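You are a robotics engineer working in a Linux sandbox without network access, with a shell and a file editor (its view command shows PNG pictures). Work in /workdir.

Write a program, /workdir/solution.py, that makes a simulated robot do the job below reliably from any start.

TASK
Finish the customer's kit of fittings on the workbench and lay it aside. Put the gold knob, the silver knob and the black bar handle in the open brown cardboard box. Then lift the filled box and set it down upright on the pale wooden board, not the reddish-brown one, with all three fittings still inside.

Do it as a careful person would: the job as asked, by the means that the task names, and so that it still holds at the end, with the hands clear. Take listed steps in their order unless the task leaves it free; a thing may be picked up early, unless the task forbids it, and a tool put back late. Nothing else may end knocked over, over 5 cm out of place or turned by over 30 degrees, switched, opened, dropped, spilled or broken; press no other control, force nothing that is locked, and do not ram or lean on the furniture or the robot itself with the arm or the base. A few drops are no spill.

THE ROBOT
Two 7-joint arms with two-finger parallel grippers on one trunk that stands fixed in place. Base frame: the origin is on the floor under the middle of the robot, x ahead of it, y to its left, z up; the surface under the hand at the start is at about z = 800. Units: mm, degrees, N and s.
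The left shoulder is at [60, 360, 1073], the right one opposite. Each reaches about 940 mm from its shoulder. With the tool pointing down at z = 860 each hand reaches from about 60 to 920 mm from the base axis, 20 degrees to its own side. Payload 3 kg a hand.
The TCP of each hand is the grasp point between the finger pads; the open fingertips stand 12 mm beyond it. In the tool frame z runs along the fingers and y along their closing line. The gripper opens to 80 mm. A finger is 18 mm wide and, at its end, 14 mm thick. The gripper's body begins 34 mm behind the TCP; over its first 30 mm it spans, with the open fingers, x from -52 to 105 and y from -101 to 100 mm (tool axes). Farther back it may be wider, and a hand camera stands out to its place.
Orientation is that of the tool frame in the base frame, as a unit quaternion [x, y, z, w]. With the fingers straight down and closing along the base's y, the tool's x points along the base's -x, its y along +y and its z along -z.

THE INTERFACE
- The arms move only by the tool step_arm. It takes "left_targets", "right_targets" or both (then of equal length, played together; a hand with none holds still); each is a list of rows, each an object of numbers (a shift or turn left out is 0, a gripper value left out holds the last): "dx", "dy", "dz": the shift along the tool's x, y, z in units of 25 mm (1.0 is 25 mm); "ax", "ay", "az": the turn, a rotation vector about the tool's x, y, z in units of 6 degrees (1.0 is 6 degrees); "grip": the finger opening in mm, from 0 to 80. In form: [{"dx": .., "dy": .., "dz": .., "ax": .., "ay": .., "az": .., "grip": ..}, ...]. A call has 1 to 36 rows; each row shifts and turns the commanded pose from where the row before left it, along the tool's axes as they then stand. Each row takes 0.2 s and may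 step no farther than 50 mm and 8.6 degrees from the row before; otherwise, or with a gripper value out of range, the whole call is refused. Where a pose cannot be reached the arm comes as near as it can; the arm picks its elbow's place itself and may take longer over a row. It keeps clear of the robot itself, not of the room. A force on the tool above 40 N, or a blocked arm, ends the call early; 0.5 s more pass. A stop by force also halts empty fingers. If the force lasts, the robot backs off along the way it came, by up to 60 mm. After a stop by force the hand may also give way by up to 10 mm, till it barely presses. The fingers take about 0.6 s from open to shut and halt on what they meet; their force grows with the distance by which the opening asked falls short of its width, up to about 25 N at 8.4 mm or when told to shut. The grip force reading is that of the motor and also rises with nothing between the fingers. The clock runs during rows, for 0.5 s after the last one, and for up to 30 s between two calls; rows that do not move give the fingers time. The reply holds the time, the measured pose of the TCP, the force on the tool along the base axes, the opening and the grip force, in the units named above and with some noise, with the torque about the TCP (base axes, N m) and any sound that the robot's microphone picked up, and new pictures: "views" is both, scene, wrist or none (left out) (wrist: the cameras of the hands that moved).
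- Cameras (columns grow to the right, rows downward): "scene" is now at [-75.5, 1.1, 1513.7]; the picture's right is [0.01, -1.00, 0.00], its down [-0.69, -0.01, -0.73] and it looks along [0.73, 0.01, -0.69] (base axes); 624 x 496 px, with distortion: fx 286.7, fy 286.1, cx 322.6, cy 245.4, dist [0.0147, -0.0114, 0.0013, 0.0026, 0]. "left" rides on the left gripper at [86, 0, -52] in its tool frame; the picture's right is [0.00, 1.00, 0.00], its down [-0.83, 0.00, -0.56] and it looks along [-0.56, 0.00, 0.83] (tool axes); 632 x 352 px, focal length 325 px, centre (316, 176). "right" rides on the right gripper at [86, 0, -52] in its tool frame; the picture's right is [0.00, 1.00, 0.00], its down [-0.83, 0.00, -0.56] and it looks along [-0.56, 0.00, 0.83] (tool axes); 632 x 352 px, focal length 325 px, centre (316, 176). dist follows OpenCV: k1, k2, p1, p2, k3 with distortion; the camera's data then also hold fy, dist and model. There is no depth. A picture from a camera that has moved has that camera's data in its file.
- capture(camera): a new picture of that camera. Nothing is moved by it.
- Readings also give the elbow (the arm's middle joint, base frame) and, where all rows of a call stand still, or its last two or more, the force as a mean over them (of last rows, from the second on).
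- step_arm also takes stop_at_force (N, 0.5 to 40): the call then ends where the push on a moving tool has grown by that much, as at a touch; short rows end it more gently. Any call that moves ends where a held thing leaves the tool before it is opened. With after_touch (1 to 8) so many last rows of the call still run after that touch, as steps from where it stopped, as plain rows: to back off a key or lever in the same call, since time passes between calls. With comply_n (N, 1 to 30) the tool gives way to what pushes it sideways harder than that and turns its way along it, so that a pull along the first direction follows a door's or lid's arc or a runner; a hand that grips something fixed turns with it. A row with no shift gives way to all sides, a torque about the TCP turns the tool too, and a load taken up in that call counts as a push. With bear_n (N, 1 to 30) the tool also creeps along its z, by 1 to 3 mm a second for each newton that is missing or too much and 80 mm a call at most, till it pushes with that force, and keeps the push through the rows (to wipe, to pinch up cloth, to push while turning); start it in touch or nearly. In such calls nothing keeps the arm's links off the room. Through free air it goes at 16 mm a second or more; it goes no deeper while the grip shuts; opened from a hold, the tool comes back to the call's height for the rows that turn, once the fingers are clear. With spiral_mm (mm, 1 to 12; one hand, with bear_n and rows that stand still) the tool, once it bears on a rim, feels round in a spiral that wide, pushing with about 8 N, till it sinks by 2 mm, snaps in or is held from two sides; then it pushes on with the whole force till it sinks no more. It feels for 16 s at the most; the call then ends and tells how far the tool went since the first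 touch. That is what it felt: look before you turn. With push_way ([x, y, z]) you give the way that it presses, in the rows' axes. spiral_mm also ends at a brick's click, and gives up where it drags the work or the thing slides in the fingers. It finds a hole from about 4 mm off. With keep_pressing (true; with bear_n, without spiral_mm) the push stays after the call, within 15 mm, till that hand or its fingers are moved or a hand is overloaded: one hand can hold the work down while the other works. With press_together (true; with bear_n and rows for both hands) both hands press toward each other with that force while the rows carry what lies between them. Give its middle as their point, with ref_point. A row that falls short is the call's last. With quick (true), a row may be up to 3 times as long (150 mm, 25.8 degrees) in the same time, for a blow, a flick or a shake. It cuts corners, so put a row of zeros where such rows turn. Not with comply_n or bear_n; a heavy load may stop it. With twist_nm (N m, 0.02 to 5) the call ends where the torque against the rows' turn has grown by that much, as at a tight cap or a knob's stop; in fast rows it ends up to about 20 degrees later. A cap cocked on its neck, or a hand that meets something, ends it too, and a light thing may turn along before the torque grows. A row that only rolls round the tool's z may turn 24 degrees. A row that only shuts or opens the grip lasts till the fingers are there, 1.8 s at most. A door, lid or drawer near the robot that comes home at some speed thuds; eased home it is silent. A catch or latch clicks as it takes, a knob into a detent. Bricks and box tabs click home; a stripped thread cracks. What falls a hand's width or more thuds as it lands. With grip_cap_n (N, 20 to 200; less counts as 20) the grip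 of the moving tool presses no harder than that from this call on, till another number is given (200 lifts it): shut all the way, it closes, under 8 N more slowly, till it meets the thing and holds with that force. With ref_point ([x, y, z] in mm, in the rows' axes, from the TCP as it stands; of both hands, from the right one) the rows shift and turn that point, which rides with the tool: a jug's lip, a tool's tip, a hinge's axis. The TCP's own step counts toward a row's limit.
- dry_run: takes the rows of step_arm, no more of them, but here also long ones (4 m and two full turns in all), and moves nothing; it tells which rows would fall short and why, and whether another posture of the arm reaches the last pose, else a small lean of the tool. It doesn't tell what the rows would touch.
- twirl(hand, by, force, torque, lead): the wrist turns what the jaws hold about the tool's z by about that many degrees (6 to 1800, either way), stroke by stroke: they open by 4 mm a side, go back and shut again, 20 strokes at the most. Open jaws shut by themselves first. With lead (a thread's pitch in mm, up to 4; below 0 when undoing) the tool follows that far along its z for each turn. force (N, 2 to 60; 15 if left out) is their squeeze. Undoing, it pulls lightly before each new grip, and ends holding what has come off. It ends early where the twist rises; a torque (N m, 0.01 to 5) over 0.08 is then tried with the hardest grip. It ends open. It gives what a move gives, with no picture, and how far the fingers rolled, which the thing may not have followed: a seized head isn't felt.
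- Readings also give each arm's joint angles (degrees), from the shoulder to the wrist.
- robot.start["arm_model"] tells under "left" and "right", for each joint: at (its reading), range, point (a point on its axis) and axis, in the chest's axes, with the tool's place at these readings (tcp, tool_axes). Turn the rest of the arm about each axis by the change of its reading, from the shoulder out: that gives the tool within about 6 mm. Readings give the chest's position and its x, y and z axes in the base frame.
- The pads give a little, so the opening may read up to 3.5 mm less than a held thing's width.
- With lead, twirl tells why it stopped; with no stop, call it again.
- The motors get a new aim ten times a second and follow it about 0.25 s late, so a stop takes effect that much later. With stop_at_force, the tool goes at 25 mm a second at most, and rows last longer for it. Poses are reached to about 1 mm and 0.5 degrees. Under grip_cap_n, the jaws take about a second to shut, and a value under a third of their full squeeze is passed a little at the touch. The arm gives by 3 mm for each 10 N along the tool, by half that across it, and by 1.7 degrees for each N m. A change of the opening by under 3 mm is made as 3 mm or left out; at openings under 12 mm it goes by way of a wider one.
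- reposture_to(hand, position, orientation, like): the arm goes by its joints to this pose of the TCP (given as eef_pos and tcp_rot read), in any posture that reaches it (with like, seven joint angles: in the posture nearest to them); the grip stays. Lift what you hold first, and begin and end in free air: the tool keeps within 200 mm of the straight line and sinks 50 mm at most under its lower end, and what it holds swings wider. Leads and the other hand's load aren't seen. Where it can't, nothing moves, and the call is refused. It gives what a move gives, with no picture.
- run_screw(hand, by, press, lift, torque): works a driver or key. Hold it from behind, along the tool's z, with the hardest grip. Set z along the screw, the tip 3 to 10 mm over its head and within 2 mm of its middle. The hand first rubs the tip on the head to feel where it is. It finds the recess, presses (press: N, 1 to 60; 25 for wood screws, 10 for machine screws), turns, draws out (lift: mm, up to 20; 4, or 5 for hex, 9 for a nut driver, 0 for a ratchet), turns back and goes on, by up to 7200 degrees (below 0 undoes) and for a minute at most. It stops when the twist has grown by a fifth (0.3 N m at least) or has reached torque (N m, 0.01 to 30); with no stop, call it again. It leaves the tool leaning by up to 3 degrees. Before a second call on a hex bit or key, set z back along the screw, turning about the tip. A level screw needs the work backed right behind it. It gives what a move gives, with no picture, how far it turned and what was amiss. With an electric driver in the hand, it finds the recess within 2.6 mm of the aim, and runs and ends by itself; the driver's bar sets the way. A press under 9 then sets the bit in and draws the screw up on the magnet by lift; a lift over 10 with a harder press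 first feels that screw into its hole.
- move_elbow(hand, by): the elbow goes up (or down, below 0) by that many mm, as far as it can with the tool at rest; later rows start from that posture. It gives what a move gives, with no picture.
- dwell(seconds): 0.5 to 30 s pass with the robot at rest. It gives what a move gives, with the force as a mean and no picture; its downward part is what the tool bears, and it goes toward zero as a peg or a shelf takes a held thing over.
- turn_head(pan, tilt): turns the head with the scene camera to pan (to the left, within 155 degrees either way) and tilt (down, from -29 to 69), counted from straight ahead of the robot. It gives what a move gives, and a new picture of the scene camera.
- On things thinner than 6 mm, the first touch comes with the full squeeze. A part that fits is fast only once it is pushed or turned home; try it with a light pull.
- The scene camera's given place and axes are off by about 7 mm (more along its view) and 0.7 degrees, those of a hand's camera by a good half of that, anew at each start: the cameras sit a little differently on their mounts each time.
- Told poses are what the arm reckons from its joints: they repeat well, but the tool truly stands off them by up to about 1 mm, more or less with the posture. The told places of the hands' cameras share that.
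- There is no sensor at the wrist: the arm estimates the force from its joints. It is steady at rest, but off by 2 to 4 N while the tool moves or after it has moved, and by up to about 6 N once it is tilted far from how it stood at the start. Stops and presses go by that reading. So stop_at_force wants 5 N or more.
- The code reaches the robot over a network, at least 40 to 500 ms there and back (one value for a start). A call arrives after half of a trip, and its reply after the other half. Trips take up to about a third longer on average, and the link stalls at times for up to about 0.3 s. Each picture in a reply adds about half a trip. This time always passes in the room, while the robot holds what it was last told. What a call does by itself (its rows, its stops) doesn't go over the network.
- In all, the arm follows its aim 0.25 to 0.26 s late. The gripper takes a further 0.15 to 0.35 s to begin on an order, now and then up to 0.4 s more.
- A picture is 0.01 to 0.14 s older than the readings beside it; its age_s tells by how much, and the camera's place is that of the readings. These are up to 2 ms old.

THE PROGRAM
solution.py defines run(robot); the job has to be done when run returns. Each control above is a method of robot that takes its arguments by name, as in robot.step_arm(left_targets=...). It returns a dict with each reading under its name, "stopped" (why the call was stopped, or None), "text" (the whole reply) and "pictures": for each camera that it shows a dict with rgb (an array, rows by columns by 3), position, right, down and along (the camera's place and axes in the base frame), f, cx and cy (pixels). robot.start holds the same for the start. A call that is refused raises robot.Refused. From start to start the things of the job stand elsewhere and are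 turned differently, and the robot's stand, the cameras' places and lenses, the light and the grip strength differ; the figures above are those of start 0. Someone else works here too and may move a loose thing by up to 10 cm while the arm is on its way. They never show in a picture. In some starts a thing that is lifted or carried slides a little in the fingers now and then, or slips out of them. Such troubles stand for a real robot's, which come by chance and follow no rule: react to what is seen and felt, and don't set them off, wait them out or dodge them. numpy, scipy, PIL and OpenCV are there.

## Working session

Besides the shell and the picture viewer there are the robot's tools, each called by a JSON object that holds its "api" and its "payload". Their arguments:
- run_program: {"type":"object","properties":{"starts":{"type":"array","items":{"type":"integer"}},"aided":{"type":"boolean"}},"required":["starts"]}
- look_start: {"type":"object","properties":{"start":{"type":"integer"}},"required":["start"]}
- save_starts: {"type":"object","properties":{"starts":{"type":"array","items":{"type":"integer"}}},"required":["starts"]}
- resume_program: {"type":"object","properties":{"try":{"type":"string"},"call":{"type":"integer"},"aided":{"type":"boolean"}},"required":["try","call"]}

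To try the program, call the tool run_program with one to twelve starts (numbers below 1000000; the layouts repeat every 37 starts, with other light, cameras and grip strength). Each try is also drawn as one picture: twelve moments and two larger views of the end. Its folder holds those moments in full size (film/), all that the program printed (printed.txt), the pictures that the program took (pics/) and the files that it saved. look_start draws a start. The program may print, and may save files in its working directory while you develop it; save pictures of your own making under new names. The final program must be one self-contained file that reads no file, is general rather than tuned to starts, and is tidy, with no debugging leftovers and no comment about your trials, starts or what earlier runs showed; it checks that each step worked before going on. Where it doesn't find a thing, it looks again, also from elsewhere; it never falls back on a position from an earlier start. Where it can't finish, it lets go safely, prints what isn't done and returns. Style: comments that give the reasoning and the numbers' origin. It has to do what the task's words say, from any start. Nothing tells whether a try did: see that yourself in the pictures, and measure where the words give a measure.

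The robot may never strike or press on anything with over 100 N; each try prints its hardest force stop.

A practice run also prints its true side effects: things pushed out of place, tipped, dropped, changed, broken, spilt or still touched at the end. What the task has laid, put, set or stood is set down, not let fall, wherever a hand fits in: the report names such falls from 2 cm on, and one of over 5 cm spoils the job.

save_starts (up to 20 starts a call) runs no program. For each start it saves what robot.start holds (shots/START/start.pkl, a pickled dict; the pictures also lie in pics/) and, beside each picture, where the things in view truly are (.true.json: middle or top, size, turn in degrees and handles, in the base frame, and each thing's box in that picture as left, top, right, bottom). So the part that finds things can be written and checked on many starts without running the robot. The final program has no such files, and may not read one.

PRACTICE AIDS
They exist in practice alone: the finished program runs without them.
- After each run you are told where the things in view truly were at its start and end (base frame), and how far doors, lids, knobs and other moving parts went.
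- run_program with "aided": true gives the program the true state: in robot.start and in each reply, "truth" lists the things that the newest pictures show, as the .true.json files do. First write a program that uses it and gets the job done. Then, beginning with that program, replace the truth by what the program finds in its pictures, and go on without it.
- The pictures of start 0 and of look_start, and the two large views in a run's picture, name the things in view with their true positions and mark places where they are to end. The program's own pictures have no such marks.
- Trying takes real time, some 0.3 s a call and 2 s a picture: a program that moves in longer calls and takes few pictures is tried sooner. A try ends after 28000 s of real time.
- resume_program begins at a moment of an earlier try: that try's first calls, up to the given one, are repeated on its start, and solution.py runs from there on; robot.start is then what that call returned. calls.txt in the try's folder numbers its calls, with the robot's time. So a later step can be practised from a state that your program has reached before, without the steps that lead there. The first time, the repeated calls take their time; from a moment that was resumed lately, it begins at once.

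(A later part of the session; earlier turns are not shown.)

```bash
cd /workdir && ls && ls src dev && wc -l src/*.py && cat dev/build.sh && cat src/a_head.py src/b_geom.py src/c_shapes.py
```

```text
dev
keep
pics
runs
shots
solution.py
src
start0
dev:
build.sh
cal.pkl
cal.py
cal2.py
cal3.py
clut.py
col.py
col2.py
common.py
d30.py
d31.py
data.py
det.pkl
det.py
det2.py
e1.py
e2.py
e3.py
e4.py
e5.py
e6.py
e7.py
e8.py
e9.py
ed.py
fing.py
hook.py
lib0.py
list.py
lost.py
lying.py
m0.png
m1.png
m2.png
m3.png
m4.png
m5.png
m6.png
meas.py
miss.py
mont.py
mount.pkl
ph.pkl
ph.py
ph2.py
ph3.py
ph4.py
ph5.pkl
ph5.py
ph6.py
pics.py
plan0.py
plan1.py
plan2.py
shift.py
show.py
slips.py
sum.py
t.png
t2.png
tile.py
zoom.py

src:
a_head.py
b_geom.py
c_shapes.py
d_view.py
e_find.py
f_plan.py
g_arm.py
h_job.py
   56 src/a_head.py
  116 src/b_geom.py
  127 src/c_shapes.py
  129 src/d_view.py
  115 src/e_find.py
  316 src/f_plan.py
  115 src/g_arm.py
  449 src/h_job.py
 1423 total
#!/bin/bash
cd /workdir; cat src/*.py > solution.py; [ "$1" = final ] || cat dev/hook.py >> solution.py; [ -n "$2" ] && cat $2 >> solution.py; python3 -c "import ast;ast.parse(open('solution.py').read())"; python3 -m pyflakes solution.py 2>/dev/null | grep -v redefinition; wc -l solution.py
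"""Pack two knobs and a bar handle into the open box, then set the box on the pale board.

The things are found by fitting their edge models to the pictures of the hand cameras. Each
grasp is chosen among many so that the wide gripper clears the box both where it takes a thing
and where it sets it down. Every step is checked, by look and by feel, and is done again if
it failed. Units: mm, degrees, N. A tool pose is (x, y, z, yaw, pitch) in the base frame.
"""
from collections import namedtuple
from copy import copy
from itertools import islice, product

import cv2
import numpy as np
from scipy import ndimage
from scipy.spatial import cKDTree
from scipy.spatial.transform import Rotation

# ---------------------------------------------------------------------------- sizes

BENCH = 800.0                        # height of the bench top, as the task gives it
BOX = np.array([140.0, 100.0])       # half the outer length and width of the box
BOX_HEIGHT, WALL = 80.0, 4.5         # its floor is as thick as its walls
BOARD = np.array([125.0, 65.0])      # half the length and width of the pale board
BOARD_HEIGHT = 12.0
KNOB_HEAD, KNOB_FOOT, KNOB_HEIGHT = 15.5, 9.0, 26.0   # radii of its two ends, and its length
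BAR = np.array([80.0, 5.0, 6.0])     # half sizes of the handle's bar
POST_AT, POST_HALF, POST_END = 64.0, 4.5, 31.0        # posts: along the bar, half width, reach

SHOULDER = {"left": np.array([60.0, 360.0, 1073.0]), "right": np.array([60.0, -360.0, 1073.0])}
# From the arm model: shoulder to wrist at full stretch, the wrist's offset from the tool's
# axis, and the TCP's distance from that offset.
STRETCH, WRIST_OFFSET, WRIST_TO_TCP = 719.0, 88.0, 207.0
# The last joint turns 164 degrees either way from a tool yaw of -45 (left) or 45 (right),
# counted from the bearing of the hand as seen from its shoulder.
YAW_MIDDLE, YAW_RANGE = {"left": -45.0, "right": 45.0}, 145.0
TOOL_DOWN = np.diag([-1.0, 1.0, -1.0])
CAMERA_MOUNT = np.array([86.0, 0.0, -52.0])           # in the tool frame, as told
CAMERA_SIGHT = np.array([-0.56, 0.0, 0.83])
# Where things of the job can stand: the part of the bench that the hands reach.
AREA_LOW, AREA_HIGH = np.array([380.0, -720.0]), np.array([1100.0, 720.0])

# The TCP travels this high: 36 mm are left between the rim and a thing that hangs 14 mm under it.
TRAVEL = BENCH + BOX_HEIGHT + 50
# The box clears the tools on the bench (31 mm at most) even if it slides in the fingers, and yet
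# is carried so low that it would fall less than 5 cm onto the board.
BOX_LIFT = 58.0
FITTINGS = ("gold knob", "silver knob", "bar handle")
TRIES = 10                           # for each fitting, and for the box


class Snag(Exception):
    """A step didn't go as planned."""


class Stuck(Snag):
    """The same step would fail again: a thing isn't found, or no hand gets at it."""


# ---------------------------------------------------------------------------- geometry

def wrap(angle, period=360.0):
    return (angle + period / 2) % period - period / 2


def about_z(yaw):
    c, s = np.cos(np.radians(yaw)), np.sin(np.radians(yaw))
    return np.array([[c, -s, 0.0], [s, c, 0.0], [0.0, 0.0, 1.0]])


def tool_axes(yaw, pitch):
    """Fingers down, turned about the vertical, then pitched about their closing line.

    A positive pitch raises the side that carries the camera."""
    c, s = np.cos(np.radians(pitch)), np.sin(np.radians(pitch))
    return about_z(yaw) @ TOOL_DOWN @ np.array([[c, 0.0, s], [0.0, 1.0, 0.0], [-s, 0.0, c]])


def to_base(place, points):
    """Points of a thing whose foot stands at place = (x, y, z, yaw), in the base frame."""
    return np.asarray(points, float) @ about_z(place[3]).T + place[:3]


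def to_own(place, points):
    return (np.asarray(points, float) - place[:3]) @ about_z(place[3])


def outside(points, half):
    """Distance of points from a centred rectangle, below 0 inside it."""
    over = np.abs(points[..., :2]) - half
    return np.linalg.norm(np.maximum(over, 0), axis=-1) + np.minimum(over.max(axis=-1), 0)


def block(low, high, spacing=8.0):
    """Points all over the faces of a block."""
    axes = [np.linspace(a, b, int(np.ceil((b - a) / spacing)) + 1) for a, b in zip(low, high)]
    points = np.array(list(product(*axes)))
    return points[(np.isclose(points, low) | np.isclose(points, high)).any(axis=1)]


def ring(radius, z, count=24):
    angle = np.linspace(0, 2 * np.pi, count, endpoint=False)
    return np.c_[radius * np.cos(angle), radius * np.sin(angle), np.full(count, z)]


def patch(half, z, middle=(0, 0)):
    """Points all over a level rectangle."""
    steps = product(np.linspace(-1, 1, 9), np.linspace(-1, 1, 5))
    return np.array([(middle[0] + i * half[0], middle[1] + j * half[1], z) for i, j in steps])


def thinned(points, cell=5.0):
    """The points as seen from above, one for each cell."""
    return points[np.unique(np.round(points[:, :2] / cell), axis=0, return_index=True)[1]]


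def finger_points(opening):
    """Both fingers in the tool frame: 14 mm thick at their ends, 26 mm at their roots."""
    gap = opening / 2
    one = np.vstack([block((-9, gap, -12), (9, gap + 14, 12)),
                     block((-11, gap, -34), (11, gap + 26, -18))])
    return np.vstack([one, one * [1, -1, 1]])


# The rest of the hand in the tool frame, within the spans that the task gives: the flat body,
# the counterweight-like block behind it, the camera before it, and the wrist.
HAND_POINTS = np.vstack([block((-22, -101, -60), (22, 101, -34)),
                         block((-28, -103, -100), (28, 103, -60), 14),
                         block((-52, -17, -92), (-30, 17, -44)),
                         block((76, -14, -90), (112, 14, -49)),
                         block((-46, -46, -150), (46, 46, -100), 20)])


def spare_reach(hand, tcp, yaw, pitch):
    """How far the arm is from full stretch with the TCP at these points."""
    along = tool_axes(yaw, pitch)[:, 2]
    span = tcp - WRIST_TO_TCP * along - SHOULDER[hand]
    axial = span @ along
    radial = np.sqrt(np.maximum((span ** 2).sum(axis=-1) - axial ** 2, 0))
    return STRETCH - np.hypot(axial, radial - WRIST_OFFSET)


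def wrist_turn(hand, tcp, yaw):
    """How far this yaw takes the last joint from its middle."""
    span = np.asarray(tcp)[..., :2] - SHOULDER[hand][:2]
    return wrap(yaw - np.degrees(np.arctan2(span[..., 1], span[..., 0])) - YAW_MIDDLE[hand])


def way(hand, start, end):
    """The change from one pose to another, with the yaw turned the way that the wrist allows."""
    change = np.subtract(end, start)
    bearings = [np.degrees(np.arctan2(*(pose[:2] - SHOULDER[hand][:2])[::-1]))
                for pose in (start, end)]
    change[3] = (wrist_turn(hand, end[:3], end[3]) - wrist_turn(hand, start[:3], start[3])
                 + bearings[1] - bearings[0])
    return change


def at_height(pose, z):
    return np.array([*pose[:2], z, *pose[3:]])


def strain(hand, tcp, yaw, pitch):
    """A cost that rises near the arm's limits and is infinite beyond them."""
    spare, turn = spare_reach(hand, tcp, yaw, pitch), np.abs(wrist_turn(hand, tcp, yaw))
    cost = (np.maximum(50 - spare, 0) / 20) ** 2 + (np.maximum(turn - 110, 0) / 20) ** 2
    return np.where((spare < 8) | (turn > YAW_RANGE), np.inf, cost)


def tightness(clearance, least, ample):
    """A cost that rises as a clearance shrinks from ample to least, and is infinite below."""
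    cost = 4 * (np.maximum(ample - clearance, 0) / (ample - least)) ** 2
    return np.where(clearance < least, np.inf, cost)


# ---------------------------------------------------------------------------- edge models

# Points along a solid's convex edges, with the edge's direction, the outward normals of the
# two faces that meet there, and the length of edge that each point stands for.
Edges = namedtuple("Edges", "point tangent normal_a normal_b length")


def loft(rings, spacing):
    """The edges of the solid that joins these counter-clockwise rings, from its foot up."""
    rings = np.array(rings, float)
    rings = np.concatenate([rings[:1] * 0 + rings[0].mean(axis=0), rings,
                            rings[-1:] * 0 + rings[-1].mean(axis=0)])
    ahead = np.roll(rings, -1, axis=1)
    normal = np.cross(ahead[1:] - rings[:-1], rings[1:] - ahead[:-1])
    normal /= np.linalg.norm(normal, axis=-1, keepdims=True)
    middle = (rings[:-1] + rings[1:] + ahead[:-1] + ahead[1:]) / 4
    rows = []
    for i, k in product(range(1, len(rings) - 1), range(rings.shape[1])):
        sides = [(ahead[i, k], (i - 1, k))]
        if i < len(rings) - 2:
            sides.append((rings[i + 1, k], (i, k - 1)))
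        for end, other in sides:
            start, span = rings[i, k], end - rings[i, k]
            if (middle[other] - start) @ normal[i, k] > 0:
                continue
            length = np.linalg.norm(span)
            count = int(np.ceil(length / spacing))
            rows += [(start + span * (j + 0.5) / count, span / length, normal[i, k],
                      normal[other], length / count) for j in range(count)]
    return Edges(*map(np.array, zip(*rows)))


def rectangle(half, z, middle=(0, 0)):
    return [(middle[0] + i * half[0], middle[1] + j * half[1], z)
            for i, j in ((1, 1), (-1, 1), (-1, -1), (1, -1))]


def tipped(edges, about_x, middle):
    """The solid tipped about its x axis, resting on z = 0 with this point over the origin."""
    turn = Rotation.from_euler("x", about_x, degrees=True).as_matrix()
    point = (edges.point - middle) @ turn.T
    point[:, 2] -= point[:, 2].min()
    return Edges(point, *(v @ turn.T for v in edges[1:4]), edges.length)


BOX_EDGES = loft([rectangle(BOX, 0), rectangle(BOX, BOX_HEIGHT), rectangle(BOX - WALL, BOX_HEIGHT),
                  rectangle(BOX - WALL, WALL)], 6)
BOARD_EDGES = loft([rectangle(BOARD, 0), rectangle(BOARD, BOARD_HEIGHT)], 5)
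# The handle's origin lies under the middle of its bar, and its posts point along y.
POST = np.array([POST_HALF, (POST_END - BAR[1]) / 2])
POST_MIDDLES = [(side * POST_AT, BAR[1] + POST[1]) for side in (-1, 1)]
HANDLE_EDGES = Edges(*map(np.concatenate, zip(
    loft([rectangle(BAR, 0), rectangle(BAR, 2 * BAR[2])], 4),
    *(loft([rectangle(POST, BAR[2] - POST_HALF, m), rectangle(POST, BAR[2] + POST_HALF, m)], 2)
      for m in POST_MIDDLES))))
# Any dark strip has the bar's long edges, so the edges across it count three times.
HANDLE_EDGES.length[np.abs(HANDLE_EDGES.tangent[:, 0]) < 0.5] *= 3
# A knob stands on its head; above that come its shoulder, its stem and its flared foot.
KNOB_EDGES = loft([ring(r, z) for r, z in ((13, 0), (KNOB_HEAD, 3), (KNOB_HEAD, 6), (6, 11),
                                           (6, 22), (KNOB_FOOT, KNOB_HEIGHT))], 2)

# One way that a thing can lie: its edges, the height of its outline from above, the yaws to
# try, patches of its surface that show its colour, the places where it can be held, patches of
# ground beside it that it has to stand out from, and where its top points if it has fallen.
Lie = namedtuple("Lie", "edges height yaws patches holds ground top", defaults=((), (), None))
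# A hold: where in the thing's frame, the tool's yaw there, the thing's width, and a cost.
Hold = namedtuple("Hold", "x y z yaw width cost")
Thing = namedtuple("Thing", "name lie place")

# A knob is best held across its head, wherever that is. Where the box leaves no choice, a lying
# one is taken anyhow; from the rim of its head to that of its foot it is up to 34 mm wide.
ROUND = range(0, 360, 15)
KNOB_LIES = [
    Lie(KNOB_EDGES, 6, [0], [np.vstack([ring(12, 7), ring(5, KNOB_HEIGHT, 12)])],
        [Hold(0, 0, 0, yaw, 2 * KNOB_HEAD, 0) for yaw in ROUND]),
    # After a fall it may stand on its foot, or lie on the rims of its head and foot, which
    # tips it by 14 degrees more than a right angle.
    Lie(tipped(KNOB_EDGES, 180, (0, 0, 0)), 21, [0], [ring(9, KNOB_HEIGHT)],
        [Hold(0, 0, KNOB_HEIGHT - 3, yaw, 2 * KNOB_HEAD, 0) for yaw in ROUND], top=(0, 0, -1)),
    Lie(tipped(KNOB_EDGES, 104, (0, 0, 4)), 12, range(0, 360, 10),
        [np.vstack([patch((8, 2), 24), patch((3, 5), 15, (0, -14))])],
        [Hold(0, 0, KNOB_HEAD, yaw, 2 * KNOB_HEAD, 0) if yaw % 180 == 90
         else Hold(0, -4 - 5 * abs(np.cos(np.radians(yaw))), 12, yaw, 34, 8) for yaw in ROUND],
        [ring(26, 0) + [0, -8, 0]], (0, -0.97, -0.24))]
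# The handle is best held across the middle of its bar. Where it lies along a wall of the box,
# the wide gripper fits only at a post.
BAR_HOLDS = [Hold(x, 0, BAR[2], yaw, 2 * BAR[1], (x / 30) ** 2)
             for x in (0, -15, 15, -30, 30, -45, 45) for yaw in (0, 180)]
POST_HOLDS = [Hold(x, y + 2, BAR[2], yaw, 2 * POST_HALF, 4)
              for x, y in POST_MIDDLES for yaw in (90, 270)]
# Wood or card on both sides tells the bar from the bench's edge and from a steel blade.
BESIDE_BAR = [patch((50, 2), 0, (0, y)) for y in (-16, 16)]
HANDLE_LIES = [
    Lie(HANDLE_EDGES, 2 * BAR[2], range(0, 360, 3),
        [patch((35, 2), 2 * BAR[2], (x, 0)) for x in (-38, 38)]
        + [patch((1.5, 9), BAR[2] + POST_HALF, middle) for middle in POST_MIDDLES],
        BAR_HOLDS + POST_HOLDS, BESIDE_BAR),
    # After a fall it may lie on the back of its bar, with the posts up.
    Lie(tipped(HANDLE_EDGES, 90, (0, 0, BAR[2])), 2 * BAR[1], range(0, 180, 3),
        [patch((25, 2), 2 * BAR[1], (x, 0)) for x in (-27, 27)], BAR_HOLDS[:10], BESIDE_BAR)]

# For each thing: its lies, the least score of its outline, the spans of its redness and
# yellowness (see tones) against the bench, and by how much it may be redder than it is yellow.
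# The spans take in light and shade; they tell gold from silver and the handle from its shadow.
# The last figure lies midway between the pale board (-0.02) and the reddish one (0.06).
Kind = namedtuple("Kind", "lies least redness yellowness reddish", defaults=(np.inf,))
KINDS = {
    "box": Kind([Lie(BOX_EDGES, BOX_HEIGHT, range(0, 180, 2), [patch(BOX - 20, BOX_HEIGHT)])],
                0.33, (0.07, 0.22), (0.02, 0.26)),
    "board": Kind([Lie(BOARD_EDGES, BOARD_HEIGHT, range(0, 180, 2),
                       [patch(BOARD - 12, BOARD_HEIGHT)])],
                  0.42, (-0.02, 0.08), (-0.01, 0.13), 0.02),
    "gold knob": Kind(KNOB_LIES, 0.33, (-0.04, 0.17), (-0.04, 0.6)),
    "silver knob": Kind(KNOB_LIES, 0.33, (-0.25, 0.01), (-0.5, -0.04)),
    "bar handle": Kind(HANDLE_LIES, 0.34, (-0.25, 0.01), (-0.5, -0.04))}


def body(thing):
    """Points all along a thing's edges, in the base frame."""
    return to_base(thing.place, thing.lie.edges.point)


def contains(box, thing):
    return (thing.place[2] > box.place[2] + WALL / 2
            and outside(to_own(box.place, body(thing)), BOX).max() < 0)
```

```bash
cd /workdir && cat src/d_view.py src/e_find.py
```

```text
# ---------------------------------------------------------------------------- pictures

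def tones(rgb):
    """Log brightness, redness and yellowness: exposure and colour cast only shift these."""
    r, g, b = np.log(rgb.astype(np.float32) + 12).transpose(2, 0, 1)
    return np.dstack([(r + g + b) / 3, r - g, (r + g) / 2 - b])


def edge_field(image, blur=1.2):
    """Each pixel's edge as a vector of twice its angle, near 1 long on the ridge of a clear edge.

    Colour counts double, since shadows hardly change it. An edge is measured against its
    surroundings, so that one glaring edge can't outvote the rest of an outline."""
    smooth = cv2.GaussianBlur(image * np.float32([1, 2, 2]), (0, 0), blur)
    gx, gy = (cv2.Sobel(smooth, cv2.CV_32F, i, 1 - i, scale=1 / 8) for i in (1, 0))
    field = np.dstack([(gx * gx - gy * gy).sum(axis=2), 2 * (gx * gy).sum(axis=2)])
    strength = np.sqrt(np.linalg.norm(field, axis=2)) + 1e-6
    around = cv2.GaussianBlur(strength, (0, 0), 2.5 * blur)
    return field / (strength * (1.5 * around + 0.02))[..., None]


def across(directions):
    """What edge_field holds on an edge that runs in these directions."""
    angle = 2 * np.arctan2(directions[..., 0], -directions[..., 1])
    return np.stack([np.cos(angle), np.sin(angle)], axis=-1)


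def sample(image, pixels):
    """The image between its pixels; 0 outside it."""
    flat = pixels.reshape(-1, 2).astype(np.float32)
    grid = np.resize(flat, (len(flat) // 1024 + 1, 1024, 2))
    values = cv2.remap(image, grid, None, cv2.INTER_LINEAR).reshape(-1, *image.shape[2:])
    return values[:len(flat)].reshape(*pixels.shape[:-1], *image.shape[2:])


class View:
    """One picture of a hand camera, with that camera's place.

    mount is the camera's place in the tool frame, and bench_tone how it shows the bare bench.
    The mask `free` leaves out the picture's border and the fingers."""

    def __init__(self, reply, hand, mount=CAMERA_MOUNT, bench_tone=0.0):
        picture = reply["pictures"][hand]
        self.axes = np.array([picture["right"], picture["down"], picture["along"]], float)
        self.focal, self.centre = picture["f"], np.array([picture["cx"], picture["cy"]]) - 0.5
        self.tcp = np.array(reply[f"{hand}_eef_pos"], float)
        self.tool = Rotation.from_quat(reply[f"{hand}_tcp_rot"]).as_matrix()
        self.eye = self.tcp + self.tool @ mount
        self.tones = tones(picture["rgb"])
        self.bench_tone = bench_tone
        self.field = edge_field(self.tones)
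        # Grain and soft shadows stay under 0.7; the outlines of things rise over it.
        self.marks = cv2.dilate(np.float32(np.linalg.norm(self.field, axis=2) > 0.7), np.ones((5, 5)))
        self.free = np.zeros(self.tones.shape[:2], np.float32)
        self.free[3:-3, 3:-3] = 1
        for finger in np.split(finger_points(reply[f"{hand}_opening"]), 2):
            self.free[self.cover(self.tcp + finger @ self.tool.T)] = 0

    def project(self, points):
        seen = (points - self.eye) @ self.axes.T
        return self.centre + self.focal * seen[..., :2] / np.maximum(seen[..., 2:], 1)

    def grain(self, point):
        """The mm that a pixel spans at this point."""
        return np.linalg.norm(point[:3] - self.eye) / self.focal

    def cover(self, points):
        """A mask of the pixels that the hull of these points covers, a little enlarged."""
        mask = np.zeros(self.free.shape, np.uint8)
        ahead = points[(points - self.eye) @ self.axes[2] > 10]
        if len(ahead):
            cv2.fillConvexPoly(mask, cv2.convexHull(np.int32(self.project(ahead))), 1)
        return cv2.dilate(mask, np.ones((7, 7), np.uint8)) > 0

    def only(self, mask):
        """This view with all but these pixels left out."""
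        view = copy(self)
        view.free = self.free * mask
        return view

    def shows(self, points):
        return sample(self.free, self.project(points)) > 0.9

    def marked(self, points):
        """Which of these points are shown on the outline of something."""
        return self.shows(points) & (sample(self.marks, self.project(points)) > 0.5)

    def tone(self, points):
        """The median tones, against the bench's, at those of these points that are shown."""
        values = sample(self.tones, self.project(points))[self.shows(points)]
        return np.median(values, axis=0) - self.bench_tone if len(values) else np.full(3, np.nan)

    def outline(self, edges, place):
        """The model's outline as seen from here: its points, and the edges expected at them.

        The second is weighted by length, so that the whole outline would sum to 1."""
        sight = to_own(place, self.eye) - edges.point
        on = (sight * edges.normal_a).sum(axis=1) * (sight * edges.normal_b).sum(axis=1) < 0
        points = to_base(place, edges.point[on])
        pixels = self.project(points)
        span = self.project(points + edges.tangent[on] @ about_z(place[3]).T) - pixels
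        weight = edges.length[on] / edges.length[on].sum() * self.shows(points)
        return edges.point[on][weight > 0], (across(span) * weight[:, None])[weight > 0]


def true_mount(views):
    """Where a hand camera truly sits, from where its pictures show the open fingers.

    The side of each finger that faces the camera (x = 9) has a dark pad that ends at z = 10 and
    borders on bright steel at y = 49.5. The search covers three times the stated error."""
    run = np.linspace(0, 1, 8)
    border = np.c_[np.full(8, 9), np.full(8, 49.5), 9 - 11 * run]
    tip = np.c_[np.full(8, 9), 41 + 7.5 * run, np.full(8, 10)]
    edge, brighter = np.vstack([border, tip]), np.repeat([[0, 0.5, 0], [0, 0, 0.7]], 8, axis=0)
    edge, brighter = (np.vstack([v, v * [1, -1, 1]]) for v in (edge, brighter))
    best = np.zeros(3)
    for step, count in ((0.6, (17, 17, 26)), (0.15, (5, 5, 8))):
        shifts = best + step * np.array(list(product(*(range(-n, n + 1) for n in count))))
        score = np.zeros(len(shifts))
        for view in views:
            light = cv2.GaussianBlur(view.tones[..., 0], (0, 0), 1.2)
            bright, dark = (sample(light, view.project(
                view.tcp + side @ view.tool.T - (shifts @ view.axes)[:, None]))
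                for side in (edge + brighter, edge - brighter))
            score += (np.tanh((bright - dark) / 0.4) * (np.minimum(bright, dark) > 2)).sum(axis=1)
        best = shifts[score.argmax()]
    return CAMERA_MOUNT + best @ views[0].axes @ views[0].tool


# ---------------------------------------------------------------------------- finding things

def plan_view(view, z, low, high, cell):
    """The picture's edges and its mask on the level z, from above; columns run along x."""
    x, y = np.meshgrid(np.arange(low[0], high[0], cell), np.arange(low[1], high[1], cell))
    pixels = view.project(np.dstack([x, y, np.full_like(x, z)]))
    nearest = view.grain(np.array([*view.eye[:2], z]))
    image = cv2.GaussianBlur(view.tones, (0, 0), max(0.4 * cell / nearest, 0.3))
    free = cv2.erode(np.float32(sample(view.free, pixels) > 0.9), np.ones((5, 5), np.uint8))
    return edge_field(sample(image, pixels), 1.0) * free[..., None], free


def guesses(view, lie, level, low, high, cell=2.0):
    """The places in this area where the lie's outline from above matches the picture, best first."""
    edges = lie.edges
    rim = ((edges.normal_a[:, 2] * edges.normal_b[:, 2] < 1e-6) & (np.abs(edges.tangent[:, 2]) < 0.7)
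           & (np.abs(edges.point[:, 2] - lie.height) < 7))
    radius = int(np.linalg.norm(edges.point[rim, :2], axis=1).max() / cell) + 2
    corner = low - radius * cell
    field, free = plan_view(view, level + lie.height, corner, high + radius * cell, cell)
    column, row, width, depth = cv2.boundingRect(np.uint8(free))
    if min(width, depth) == 0:
        return []
    field = np.pad(field[row:row + depth, column:column + width], [(radius,) * 2] * 2 + [(0, 0)])
    scores = []
    for yaw in lie.yaws:
        template = np.zeros((2 * radius + 1, 2 * radius + 1, 2), np.float32)
        at = np.int32(np.round(edges.point[rim] @ about_z(yaw).T / cell)) + radius
        np.add.at(template, (at[:, 1], at[:, 0]),
                  across(edges.tangent[rim] @ about_z(yaw).T) * edges.length[rim, None])
        scores.append(cv2.matchTemplate(field, template, cv2.TM_CCORR))
    best, turn = np.max(scores, axis=0), np.argmax(scores, axis=0)
    peaks = np.argwhere((best == ndimage.maximum_filter(best, 5)) & (best > 0))
    peaks = peaks[np.argsort(-best[tuple(peaks.T)])]
    places = np.c_[corner + cell * (peaks[:, ::-1] + [column, row]), np.full(len(peaks), level),
                   np.array(lie.yaws)[turn[tuple(peaks.T)]]]
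    return places[((low < places[:, :2]) & (places[:, :2] < high)).all(axis=1)][:150]


def fit(view, edges, place, turns=True):
    """Slide and turn the model, in ever finer steps, onto the edges in the picture.

    Gives the place, how well the shown part of the outline matches (0 to about 1), and how
    large that part is (0 to 1)."""
    place = np.array(place, float)
    radius = np.linalg.norm(edges.point[:, :2], axis=1).max()
    shifts = np.array(list(product(range(-3, 4), range(-3, 4), [0])))
    for step in np.array([1.8, 1.0, 0.35]) * view.grain(place):
        yaws = np.degrees(step / radius) * 1.5 * (np.arange(-2, 3) if turns else np.zeros(1))
        points, expected = view.outline(edges, place)
        shown = np.linalg.norm(expected, axis=1).sum()
        if shown == 0:
            return place, 0.0, 0.0
        moved = np.array([to_base(place + [0, 0, 0, yaw], points) for yaw in yaws])
        pixels = view.project(moved[:, None] + step * shifts[:, None])
        score = (sample(view.field, pixels) * expected).sum(axis=(2, 3))
        i, j = np.unravel_index(score.argmax(), score.shape)
        place += [*(step * shifts[j]), yaws[i]]
    return place, score.max() / shown, shown


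def has_colour(view, kind, lie, place):
    """Whether the picture shows some of the thing's patches, and all of those in its colour."""
    shown = np.array([view.tone(to_base(place, points))[1:] for points in lie.patches])
    shown = shown[~np.isnan(shown[:, 0])]
    low, high = np.transpose([kind.redness, kind.yellowness])
    if (len(shown) == 0 or not ((low < shown) & (shown < high)).all()
            or (shown[:, 0] - shown[:, 1]).max() > kind.reddish):
        return False
    # Gold is yellower than the ground beside it; silver and black are less so.
    sign = np.sign(sum(kind.yellowness))
    return not any(sign * (shown[:, 1].mean() - view.tone(to_base(place, points))[2]) < 0.05
                   for points in lie.ground)


def find(name, view, level, low, high, handled=False, lenient=False):
    """The places in this area where the thing seems to rest on this level, each with its score.

    Only a thing that was handled can have fallen over. A fallen knob mirrors the ground, which
    fades its outline; where it is expected, the search is lenient with that."""
    kind, found = KINDS[name], []
    for lie in kind.lies if handled else kind.lies[:1]:
        least = kind.least * (0.75 if lenient and lie.top else 1.0)
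        # A guess may be too rough to show the colour, so the first two are fitted in any case.
        likely = (guess for rank, guess in enumerate(guesses(view, lie, level, low, high))
                  if rank < 2 or has_colour(view, kind, lie, guess))
        for guess in islice(likely, 6):
            place, match, shown = fit(view, lie.edges, guess, len(lie.yaws) > 1)
            # A little of an outline can match by chance, so the part shown counts too.
            score = match * shown / (shown + 0.3)
            if score > least and has_colour(view, kind, lie, place):
                # Between two lies that match alike, the usual one is the likelier.
                found.append((score * (1.0 if lie is kind.lies[0] else 0.85), Thing(name, lie, place)))
    return found


def ground_view(view, box, inside):
    """The part of the picture that looks in at the box's mouth, or else the part beside the box."""
    if inside:
        mouth = block((*(WALL - BOX), BOX_HEIGHT), (*(BOX - WALL), BOX_HEIGHT))
        return view.only(view.cover(to_base(box.place, mouth)))
    return view.only(~view.cover(body(box)))


def stands_still(view, box):
    """Whether the box's long and short edges, as far as shown, are both where they were."""
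    edges = box.lie.edges
    for axis in (0, 1):
        along = np.abs(edges.tangent[:, axis]) > 0.9
        _, match, shown = fit(view, Edges(*(v[along] for v in edges)), box.place)
        if shown > 0.12 and match < 0.35:
            return False
    return True
```

```bash
cd /workdir && cat src/f_plan.py src/g_arm.py
```

```text
# ---------------------------------------------------------------------------- planning

# A grasp: the tool's pose in the thing's frame, the thing's width there, the opening that the
# fingers come and go with, whether the thing narrows upward and so can wedge out of them, and how
# far aside the hand comes down, so that one finger draws the thing to the middle as they shut.
Grasp = namedtuple("Grasp", "pose width opening wedges aside", defaults=(False, 0))
# Pitching lifts the camera over a wall of the box and lengthens the reach.
PITCHES = (0, 10, 20, 30, -10)
# Low over the bench, the camera limits the pitch one way and the block behind the hand the other.
STEEPEST = (-35, 58)
# Clearances, least and ample. The box and the fittings are placed to about 3 mm by a close look.
FROM_WALL, FROM_THING = (4.5, 14.0), (3.0, 12.0)
# A plain way to pack a fitting costs about 2, and one with the least clearance twice about 10.
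AWKWARD = 13.0


def cheapest(choices):
    """The possible ones of these choices, whose first item is their cost, best first."""
    return sorted((choice for choice in choices if choice[0] < np.inf), key=lambda choice: choice[0])


def likeness(pose, failed):
    """A cost for being turned and pitched like poses that have failed."""
    return sum(3 * np.exp(-(wrap(pose[3] - old[3]) / 30) ** 2 - ((pose[4] - old[4]) / 15) ** 2)
               for old in failed)


def held_pose(place, grasp):
    """The tool's pose when it holds, by this grasp, a thing that stands at this place."""
    return np.array([*to_base(place, grasp.pose[:3]), place[3] + grasp.pose[3], grasp.pose[4]])


def coming_down(place, grasp):
    """The tool's pose and the opening with which it comes down on a thing at this place."""
    pose = held_pose(place, grasp)
    pose[:3] += about_z(pose[3]) @ [0, grasp.aside, 0]
    return pose, min(grasp.opening + 2 * abs(grasp.aside), 80)


def held_place(pose, grasp):
    """Where the thing is when the tool holds it by this grasp at this pose."""
    yaw = pose[3] - grasp.pose[3]
    return np.array([*(pose[:3] - about_z(yaw) @ grasp.pose[:3]), yaw])


def under(height, points, pose):
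    """Those of the tool's points that come lower than this height at the pose, thinned."""
    points = points @ tool_axes(*pose[3:]).T + pose[:3]
    return thinned(points[points[:, 2] < height])


def gaps(points, others):
    """For each set of points, its least distance from these things, as seen from above."""
    if not others:
        return np.full(points.shape[:-2], np.inf)
    tree = cKDTree(np.vstack([thinned(body(other), 2.0) for other in others])[:, :2])
    return tree.query(points[..., :2], distance_upper_bound=FROM_THING[1])[0].min(axis=-1)


def beside(thing, things, names=(*FITTINGS, "board")):
    """The other things of these names that stand on the same ground: in the box, or out of it."""
    return [other for other in things.values() if other.name in names and other.name != thing.name
            and contains(things["box"], other) == contains(things["box"], thing)]


def low_grasp(hold, pitch):
    """The grasp with the fingertips on the ground and the fingers' middle line through the hold.

    A standing knob is widest at the ground, where pitched fingers have only a corner."""
    c, s = np.cos(np.radians(pitch)), abs(np.sin(np.radians(pitch)))
    height, wedges = 12 * c + 9 * s, hold.z == 0
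    back = np.sign(pitch) * (12 * s - 9 * c if wedges else (height - hold.z) * s / c)
    point = about_z(hold.yaw) @ [back, 0, height] + [hold.x, hold.y, 0]
    return Grasp(np.array([*point, hold.yaw, pitch]), hold.width, hold.width + 15, wedges)


def grasps(hand, thing, things, view, tried):
    """The ways for this hand to take the thing where it lies, each with a cost, cheapest first.

    Those like the poses already tried in vain cost more."""
    box, found = things["box"], []
    side = -1 if contains(box, thing) else 1
    asides = (0, -10, 10, -20, 20) if contains(box, thing) else (0,)
    for hold, pitch, aside in product(thing.lie.holds, PITCHES, asides):
        grasp = low_grasp(hold, pitch)._replace(aside=aside)
        pose, opening = coming_down(thing.place, grasp)
        cost = hold.cost + (pitch / 20) ** 2 + (aside / 10) ** 2
        if grasp.wedges and pitch:
            # A corner holds only within 2 mm of the knob's middle; each failure speaks against it.
            cost += (2 + (pitch / 12) ** 2) * (1 + len(tried) / 2)
        cost += likeness(pose, tried)
        cost += max(strain(hand, tcp, *pose[3:]) for tcp in (pose[:3], at_height(pose, TRAVEL)[:3]))
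        if cost == np.inf:
            continue
        fingers = finger_points(opening)
        low = under(box.place[2] + BOX_HEIGHT + 5, np.vstack([HAND_POINTS, fingers]), pose)
        from_wall = (side * outside(to_own(box.place, low), BOX - WALL / 2)).min() - WALL / 2
        # Nothing else may stand where the fingers come down, nor between them.
        swept = np.vstack([finger_points(gap) for gap in np.linspace(opening, hold.width, 3)])
        tips = under(thing.place[2] + KNOB_HEIGHT + 3, swept, pose)
        cost += tightness(from_wall, *FROM_WALL)
        cost += tightness(gaps(tips, beside(thing, things)), *FROM_THING)
        if cost == np.inf:
            continue
        # Edges in the picture, where the fingers are to come down, tell of a rag or a tool.
        lanes = np.vstack([patch((12, 10), 2, (0, y * (opening / 2 + 9.5))) for y in (-1, 1)])
        lanes = to_base(np.array([*pose[:2], thing.place[2], pose[3]]), lanes)
        found.append((float(cost + 30 * view.marked(lanes).mean()), grasp))
    return cheapest(found)


def places_in_box(hand, thing, grasp, things):
    """Where in the box this hand can set the thing down by this grasp, with costs.

    The gripper is 200 mm wide and sinks under the rim, so it has to lie roughly along the box,
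    and the TCP stays within 32 mm of the box's middle in that direction."""
    box, found = things["box"], []
    packed = [other for other in things.values()
              if other.name in FITTINGS and other.name != thing.name and contains(box, other)]
    grid = np.array(list(product(range(-32, 33, 4), range(-72, 73, 6), [WALL])), float)
    fingers = finger_points(grasp.opening)
    for yaw in (turn + flip for turn in range(-30, 31, 10) for flip in (90, 270)):
        pose = np.array([0, 0, grasp.pose[2], yaw, grasp.pose[4]])
        place = held_place(pose, grasp)
        load = thinned(to_base(place, thing.lie.edges.point))
        low = np.vstack([load, under(BOX_HEIGHT + 1, np.vstack([HAND_POINTS, fingers]), pose)])
        room = BOX - WALL - np.maximum(low.max(axis=0) + grid, -low.min(axis=0) - grid)[:, :2]
        tcp = to_base(box.place, grid + pose[:3])
        cost = tightness(room.min(axis=1), *FROM_WALL) + np.maximum(*(
            strain(hand, tcp + [0, 0, rise], box.place[3] + yaw, pose[4])
            for rise in (0, TRAVEL - tcp[0, 2])))
        spots, cost = grid[cost < np.inf], cost[cost < np.inf]
        if len(spots) == 0:
            continue
        tips = np.vstack([load, under(KNOB_HEIGHT + 3, fingers, pose)])
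        cost += tightness(gaps(to_base(box.place, spots[:, None] + tips), packed), *FROM_THING)
        if thing.name != "bar handle":
            # The knobs go toward one end and off the middle line, to leave the handle a lane.
            ends = [np.sign(to_own(box.place, other.place[:3])[0]) for other in packed]
            along = spots[:, 0] * ends[0] if ends else np.abs(spots[:, 0])
            cost += (32 - along) / 12 + np.maximum(45 - np.abs(spots[:, 1]), 0) / 20
        best = cost.argmin()
        found.append((cost[best], np.array([*to_base(box.place, spots[best] + place[:3]),
                                            box.place[3] + place[3]])))
    return cheapest(found)


def carry_route(thing, grasp, start, end, box):
    """The poses that lead from where a fitting is taken: up, to the box's side, over it, down.

    At the side the hand has done its turning, and the fitting is still 20 mm short of the box."""
    load, over = to_base(held_place(end, grasp), thing.lie.edges.point), at_height(end, TRAVEL)
    for back in np.linspace(0, [*(start - end)[:2], 0], 31):
        if outside(to_own(box.place, load + back), BOX).min() > 20:
            break
    return [at_height(start, TRAVEL), over + [*back, 0, 0], over, end]


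def packing_plans(thing, things, view, tried=()):
    """The ways to get the fitting into the box: (cost, hand, grasp, poses), cheapest first."""
    ways = [(cost, hand, grasp) for hand in SHOULDER
            for cost, grasp in grasps(hand, thing, things, view, tried)]
    plans, ends = [], {}
    for cost, hand, grasp in cheapest(ways):
        if len(plans) >= 8 and cost > cheapest(plans)[2][0]:
            break
        # All round a standing knob, the grasps of one pitch fit into the same places.
        key = (hand, grasp.pose[4], *(() if len(thing.lie.yaws) == 1 else grasp.pose))
        if key not in ends:
            ends[key] = [(extra, held_pose(place, grasp))
                         for extra, place in places_in_box(hand, thing, grasp, things)[:3]]
        start, _ = coming_down(thing.place, grasp)
        plans += [(cost + extra + abs(way(hand, start, end)[3]) / 180, hand, grasp,
                   [start, *carry_route(thing, grasp, start, end, things["box"])])
                  for extra, end in ends[key]]
    return cheapest(plans)


def clutter(moved, things, views):
    """Points of the bench that aren't seen to be bare in these wide pictures.

    The ground under the thing that is to be moved, and under its shadow, is known to be bare."""
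    cells = np.array(list(product(range(380, 1000, 6), range(-520, 521, 6), [BENCH])))
    views = [view.only(~view.cover(body(things["box"]))) for view in views]
    doubtful = (np.any([view.marked(cells) for view in views], axis=0)
                | ~np.any([view.shows(cells) for view in views], axis=0))
    own = np.abs(moved.lie.edges.point[:, :2]).max(axis=0)
    return cells[doubtful & (outside(to_own(moved.place, cells), own) > 25)]


def release_poses(hand, pitch, load, things, doubtful, span):
    """Where over bare bench the hand, so pitched, can let go of its load, with costs.

    The lowest point of hand and load stays 4 mm over the bench. The bench is only known to be
    there within the span, and a knob that lands on its side rolls, so they lie well inside."""
    box, found = things["box"], []
    points = np.vstack([HAND_POINTS, finger_points(50), load])
    z = BENCH + 4 - (points @ tool_axes(0, pitch)[2]).min()
    spots = np.array(list(product(range(500, 861, 20), range(-400, 401, 20), [z])))
    inward = np.minimum(spots[:, :2] - span[0], span[1] - spots[:, :2]).min(axis=1)
    others = [thinned(body(other)) for other in things.values() if other.name == "board"]
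    tree = cKDTree(np.vstack([doubtful, *others])[:, :2])
    for yaw in range(0, 360, 30):
        pose = np.array([0, 0, z, yaw, pitch])
        # The tools on the bench are under 35 mm high. The knob needs some room to come to rest.
        low = thinned(np.vstack([under(BENCH + 35, points, pose), ring(35, 0)]), 12)
        high = thinned(under(box.place[2] + BOX_HEIGHT + 10, points, pose), 12)
        near = tree.query(spots[:, None, :2] + low[:, :2], distance_upper_bound=20)[0].min(axis=1)
        from_box = outside(to_own(box.place, spots[:, None] + np.vstack([low, high])), BOX).min(axis=1)
        # Taking it up again is easy with the hand's half width between it and the box.
        cost = (tightness(near, 6, 20) + tightness(from_box, 12, 30) + tightness(inward, 20, 90)
                + tightness(outside(to_own(box.place, spots), BOX), 50, 120)
                + np.maximum(*(strain(hand, spots + [0, 0, rise], yaw, pitch) for rise in (0, TRAVEL - z))))
        found += [(c, pose + [*spot[:2], 0, 0, 0]) for c, spot in zip(cost, spots)]
    return cheapest(found)


def standing_plans(thing, things, view, tried, *ground):
    """The ways to stand a fallen knob up: (cost, hand, grasp, poses), cheapest first.

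    The hand takes it, pitches as far as the bench allows and lets go. From a lean of under 50
    degrees it then settles on its head. If that can't be had, it at least comes to lie in the open."""
    ways, plans = [], []
    for hand in SHOULDER:
        for cost, grasp in grasps(hand, thing, things, view, tried):
            top = np.array(thing.lie.top) @ tool_axes(*grasp.pose[3:])
            lean, pitch = min((np.degrees(np.arccos(tool_axes(0, pitch)[2] @ top)), pitch)
                              for pitch in STEEPEST)
            ways.append((cost + lean / 3, hand, grasp, pitch))
    for cost, hand, grasp, pitch in cheapest(ways)[:4]:
        start, _ = coming_down(thing.place, grasp)
        load = (thing.lie.edges.point - grasp.pose[:3]) @ tool_axes(*grasp.pose[3:])
        ends = cheapest((extra + np.linalg.norm((end - start)[:2]) / 100
                         + abs(way(hand, start, end)[3]) / 120, end)
                        for extra, end in release_poses(hand, pitch, load, things, *ground)[:1000])
        plans += [(cost + extra, hand, grasp, [start, at_height(start, TRAVEL), at_height(end, TRAVEL), end])
                  for extra, end in ends[:3]]
    return cheapest(plans)


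def bare_places(things, doubtful):
    """Places on the bench that the box could be shifted to, with costs.

    The best are bare, clear of the job's other things, and where both hands reach in with ease:
    some 650 mm straight ahead."""
    box = things["box"]
    others = [thinned(body(other)) for other in things.values()
              if other.name != "box" and not contains(box, other)]
    others = np.vstack(others + [np.zeros((1, 3))])
    found = []
    for x, y, turn in product(range(570, 791, 20), range(-160, 161, 20), range(-75, 91, 15)):
        place = np.array([x, y, BENCH, box.place[3] + turn])
        cost = (tightness(outside(to_own(place, others), BOX).min(), 15, 60)
                + (outside(to_own(place, doubtful), BOX) < 10).sum() / 4
                + ((x - 650) ** 2 + y ** 2) / 70 ** 2 + (turn / 90) ** 2)
        found.append((float(cost), place))
    return cheapest(found)


def with_box_at(place, things):
    """The things as they stand once the box, with what is in it, has come to this place."""
    box, moved = things["box"], dict(things)
    for name, thing in things.items():
        if name == "box" or name in FITTINGS and contains(box, thing):
            moved[name] = thing._replace(place=np.array([
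                *to_base(place, to_own(box.place, thing.place[:3])),
                thing.place[3] + place[3] - box.place[3]]))
    return moved


def box_plans(things, goal):
    """The ways to carry the box by a wall to the goal: (cost, hand, grasp, poses), cheapest first.

    The fingers take the wall opposite the point of balance, or the box would swing in them. A
    long wall is nearer to that point, and so it takes little more than half the torque."""
    box, found = things["box"], []
    # A fitting weighs about a sixth of the filled box.
    balance = sum((to_own(box.place, things[name].place[:3])[:2] / 6 for name in FITTINGS
                   if name in things and contains(box, things[name])), np.zeros(2))
    for hand, axis, side, flip, pitch, end_turn in product(
            SHOULDER, (0, 1), (-1, 1), (0, 180), PITCHES[:4], (0, 180)):
        point = balance.copy()
        point[axis] = side * (BOX[axis] - WALL / 2)
        # As deep a grip as leaves 5 mm between the hand and the rim.
        z = BOX_HEIGHT + 5 - (HAND_POINTS @ tool_axes(0, pitch)[2]).min()
        grasp = Grasp(np.array([*point, z, flip + 90 * (1 - axis), pitch]), WALL, 40)
        start, end = held_pose(box.place, grasp), held_pose(goal + [0, 0, 0, end_turn], grasp)
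        turn = way(hand, start, end)[3]
        # The box turns about its own middle, so that it sweeps the least room.
        poses = [held_pose(np.array([*(box.place[:2] + share * (goal - box.place)[:2]),
                                     BENCH + BOX_LIFT, box.place[3] + share * turn]), grasp)
                 for share in np.linspace(0, 1, int(abs(turn) / 15) + 2)]
        poses = [start, *poses, end]
        cost = (max(strain(hand, pose[:3], *pose[3:]) for pose in poses) + 8 * (1 - axis)
                + (pitch / 15) ** 2 + (turn / 90) ** 2)
        found.append((float(cost), hand, grasp, poses))
    return cheapest(found)


def viewpoints(hand, now, point, height, axis=None):
    """Poses from which the hand's camera sees the point from this height, with costs.

    The best look nearly straight down, with the picture's long side along the axis."""
    found = []
    for yaw, pitch in product(range(0, 360, 10), (0, 10, 25)):
        axes = tool_axes(yaw, pitch)
        sight = axes @ CAMERA_SIGHT
        pose = np.array([*(point + sight * height / sight[2] - axes @ CAMERA_MOUNT), yaw, pitch])
        cost = strain(hand, pose[:3], yaw, pitch) + ((25 - pitch) / 12) ** 2
        cost += np.abs(way(hand, now, pose)[3]) / 120 + max(450 - pose[0], 0) / 30
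        if axis is not None:
            cost += (wrap(yaw + 90 - axis, 180) / 30) ** 2
        found.append((float(cost), pose))
    return cheapest(found)


# ---------------------------------------------------------------------------- moving

REST = {"dx": 0.0}                   # a row that stands still
LIGHT, FULL = 20, 200                # the least and the greatest cap on the grip's force


class Arm:
    """One arm with its gripper and its camera."""

    def __init__(self, robot, hand):
        self.robot, self.hand, self.reply = robot, hand, robot.start
        self.mount, self.bench_tone = CAMERA_MOUNT, 0.0
        self.side = 1 if hand == "left" else -1

    @property
    def axes(self):
        return Rotation.from_quat(self.reply[f"{self.hand}_tcp_rot"]).as_matrix()

    @property
    def pose(self):
        axes = self.axes
        return np.array([*self.reply[f"{self.hand}_eef_pos"],
                         *np.degrees([np.arctan2(-axes[0, 1], axes[1, 1]), np.arcsin(axes[2, 0])])])

    @property
    def opening(self):
        return self.reply[f"{self.hand}_opening"]

    def rows(self, poses, step, turn):
        """Rows that lead through these poses, of at most so many mm and degrees each."""
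        rows, start = [], self.pose
        tcp, axes = start[:3], self.axes
        for end in poses:
            change = way(self.hand, start, end)
            count = int(max(np.linalg.norm(change[:3]) / step, np.hypot(*change[3:]) / turn)) + 1
            for pose in start + change * np.arange(1, count + 1)[:, None] / count:
                turned = tool_axes(*pose[3:])
                spin = Rotation.from_matrix(axes.T @ turned).as_rotvec(degrees=True)
                values = np.r_[(pose[:3] - tcp) @ axes / 25, spin / 6].tolist()
                rows.append(dict(zip(("dx", "dy", "dz", "ax", "ay", "az"), values)))
                tcp, axes = pose[:3], turned
            start = end
        return rows

    def play(self, rows, **options):
        """Run the rows, 36 to a call. Gives why they were stopped, or None."""
        for first in range(0, len(rows), 36):
            self.reply = self.robot.step_arm(**{f"{self.hand}_targets": rows[first:first + 36]},
                                             **options)
            if "left the tool" in (self.reply["stopped"] or ""):
                raise Snag(f"the {self.hand} hand lost what it held")
            if self.reply["stopped"]:
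                return self.reply["stopped"]
        return None

    def reaches(self, *poses):
        try:
            reply = self.robot.dry_run(**{f"{self.hand}_targets": self.rows(poses, 300, 45)})
        except self.robot.Refused:
            return False
        return f"{self.hand} hand would fall short" not in reply

    def move(self, *poses, step=40, turn=7):
        """Go through free air. What is left of the way, as after a sag, is made up once."""
        for _ in range(2):
            stopped = self.play(self.rows(poses, step, turn) + [REST] * 2)
            if stopped:
                raise Snag(f"the {self.hand} hand was {stopped}")
            poses = poses[-1:]
            if np.abs(way(self.hand, self.pose, poses[0])).max() < 2:
                return
        raise Snag(f"the {self.hand} hand didn't get to {poses[0][:3].round()}")

    def rise(self, z=TRAVEL, step=25):
        if self.pose[2] < z - 2:
            self.move(at_height(self.pose, z), step=step)

    def sink(self, pose, slow, force):
        """Go down to the pose, the last mm at 2.5 mm/s. Gives whether something was touched.

        A stop takes effect 0.25 s late, so the force of a touch grows with the speed."""
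        if self.pose[2] > pose[2] + slow and self.play(
                self.rows([at_height(pose, pose[2] + slow)], 3.5, 7), stop_at_force=force + 3):
            return True
        return bool(self.play(self.rows([pose], 0.5, 7) + [REST], stop_at_force=force))

    def grip(self, opening, cap=FULL):
        """The rows at rest cover the gripper's delay of up to 0.75 s."""
        self.play([{"grip": float(opening)}] + [REST] * 3, grip_cap_n=cap)

    def look(self):
        self.play([REST], views="wrist")
        return View(self.reply, self.hand, self.mount, self.bench_tone)

    def survey(self):
        """A wide picture of this hand's half of the bench."""
        self.rise()
        self.move(np.array([560, 290 * self.side, 1210, 0, 15]))
        return self.look()

    def calibrate(self):
        """Learn the camera's mount from the open fingers, and its colour cast from the bench."""
        self.grip(80)
        view = self.survey()
        self.mount = true_mount([view, View(self.robot.start, self.hand)])
        self.bench_tone = view.tone(patch((200, 350), BENCH, (750, 280 * self.side)))

    def park(self):
        """Stand clear of the work and of the other arm."""
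        parked = np.array([430, 480 * self.side, 1120, 0, 0])
        if np.linalg.norm(self.pose[:3] - parked[:3]) > 20:
            self.rise()
            self.move(parked)
```

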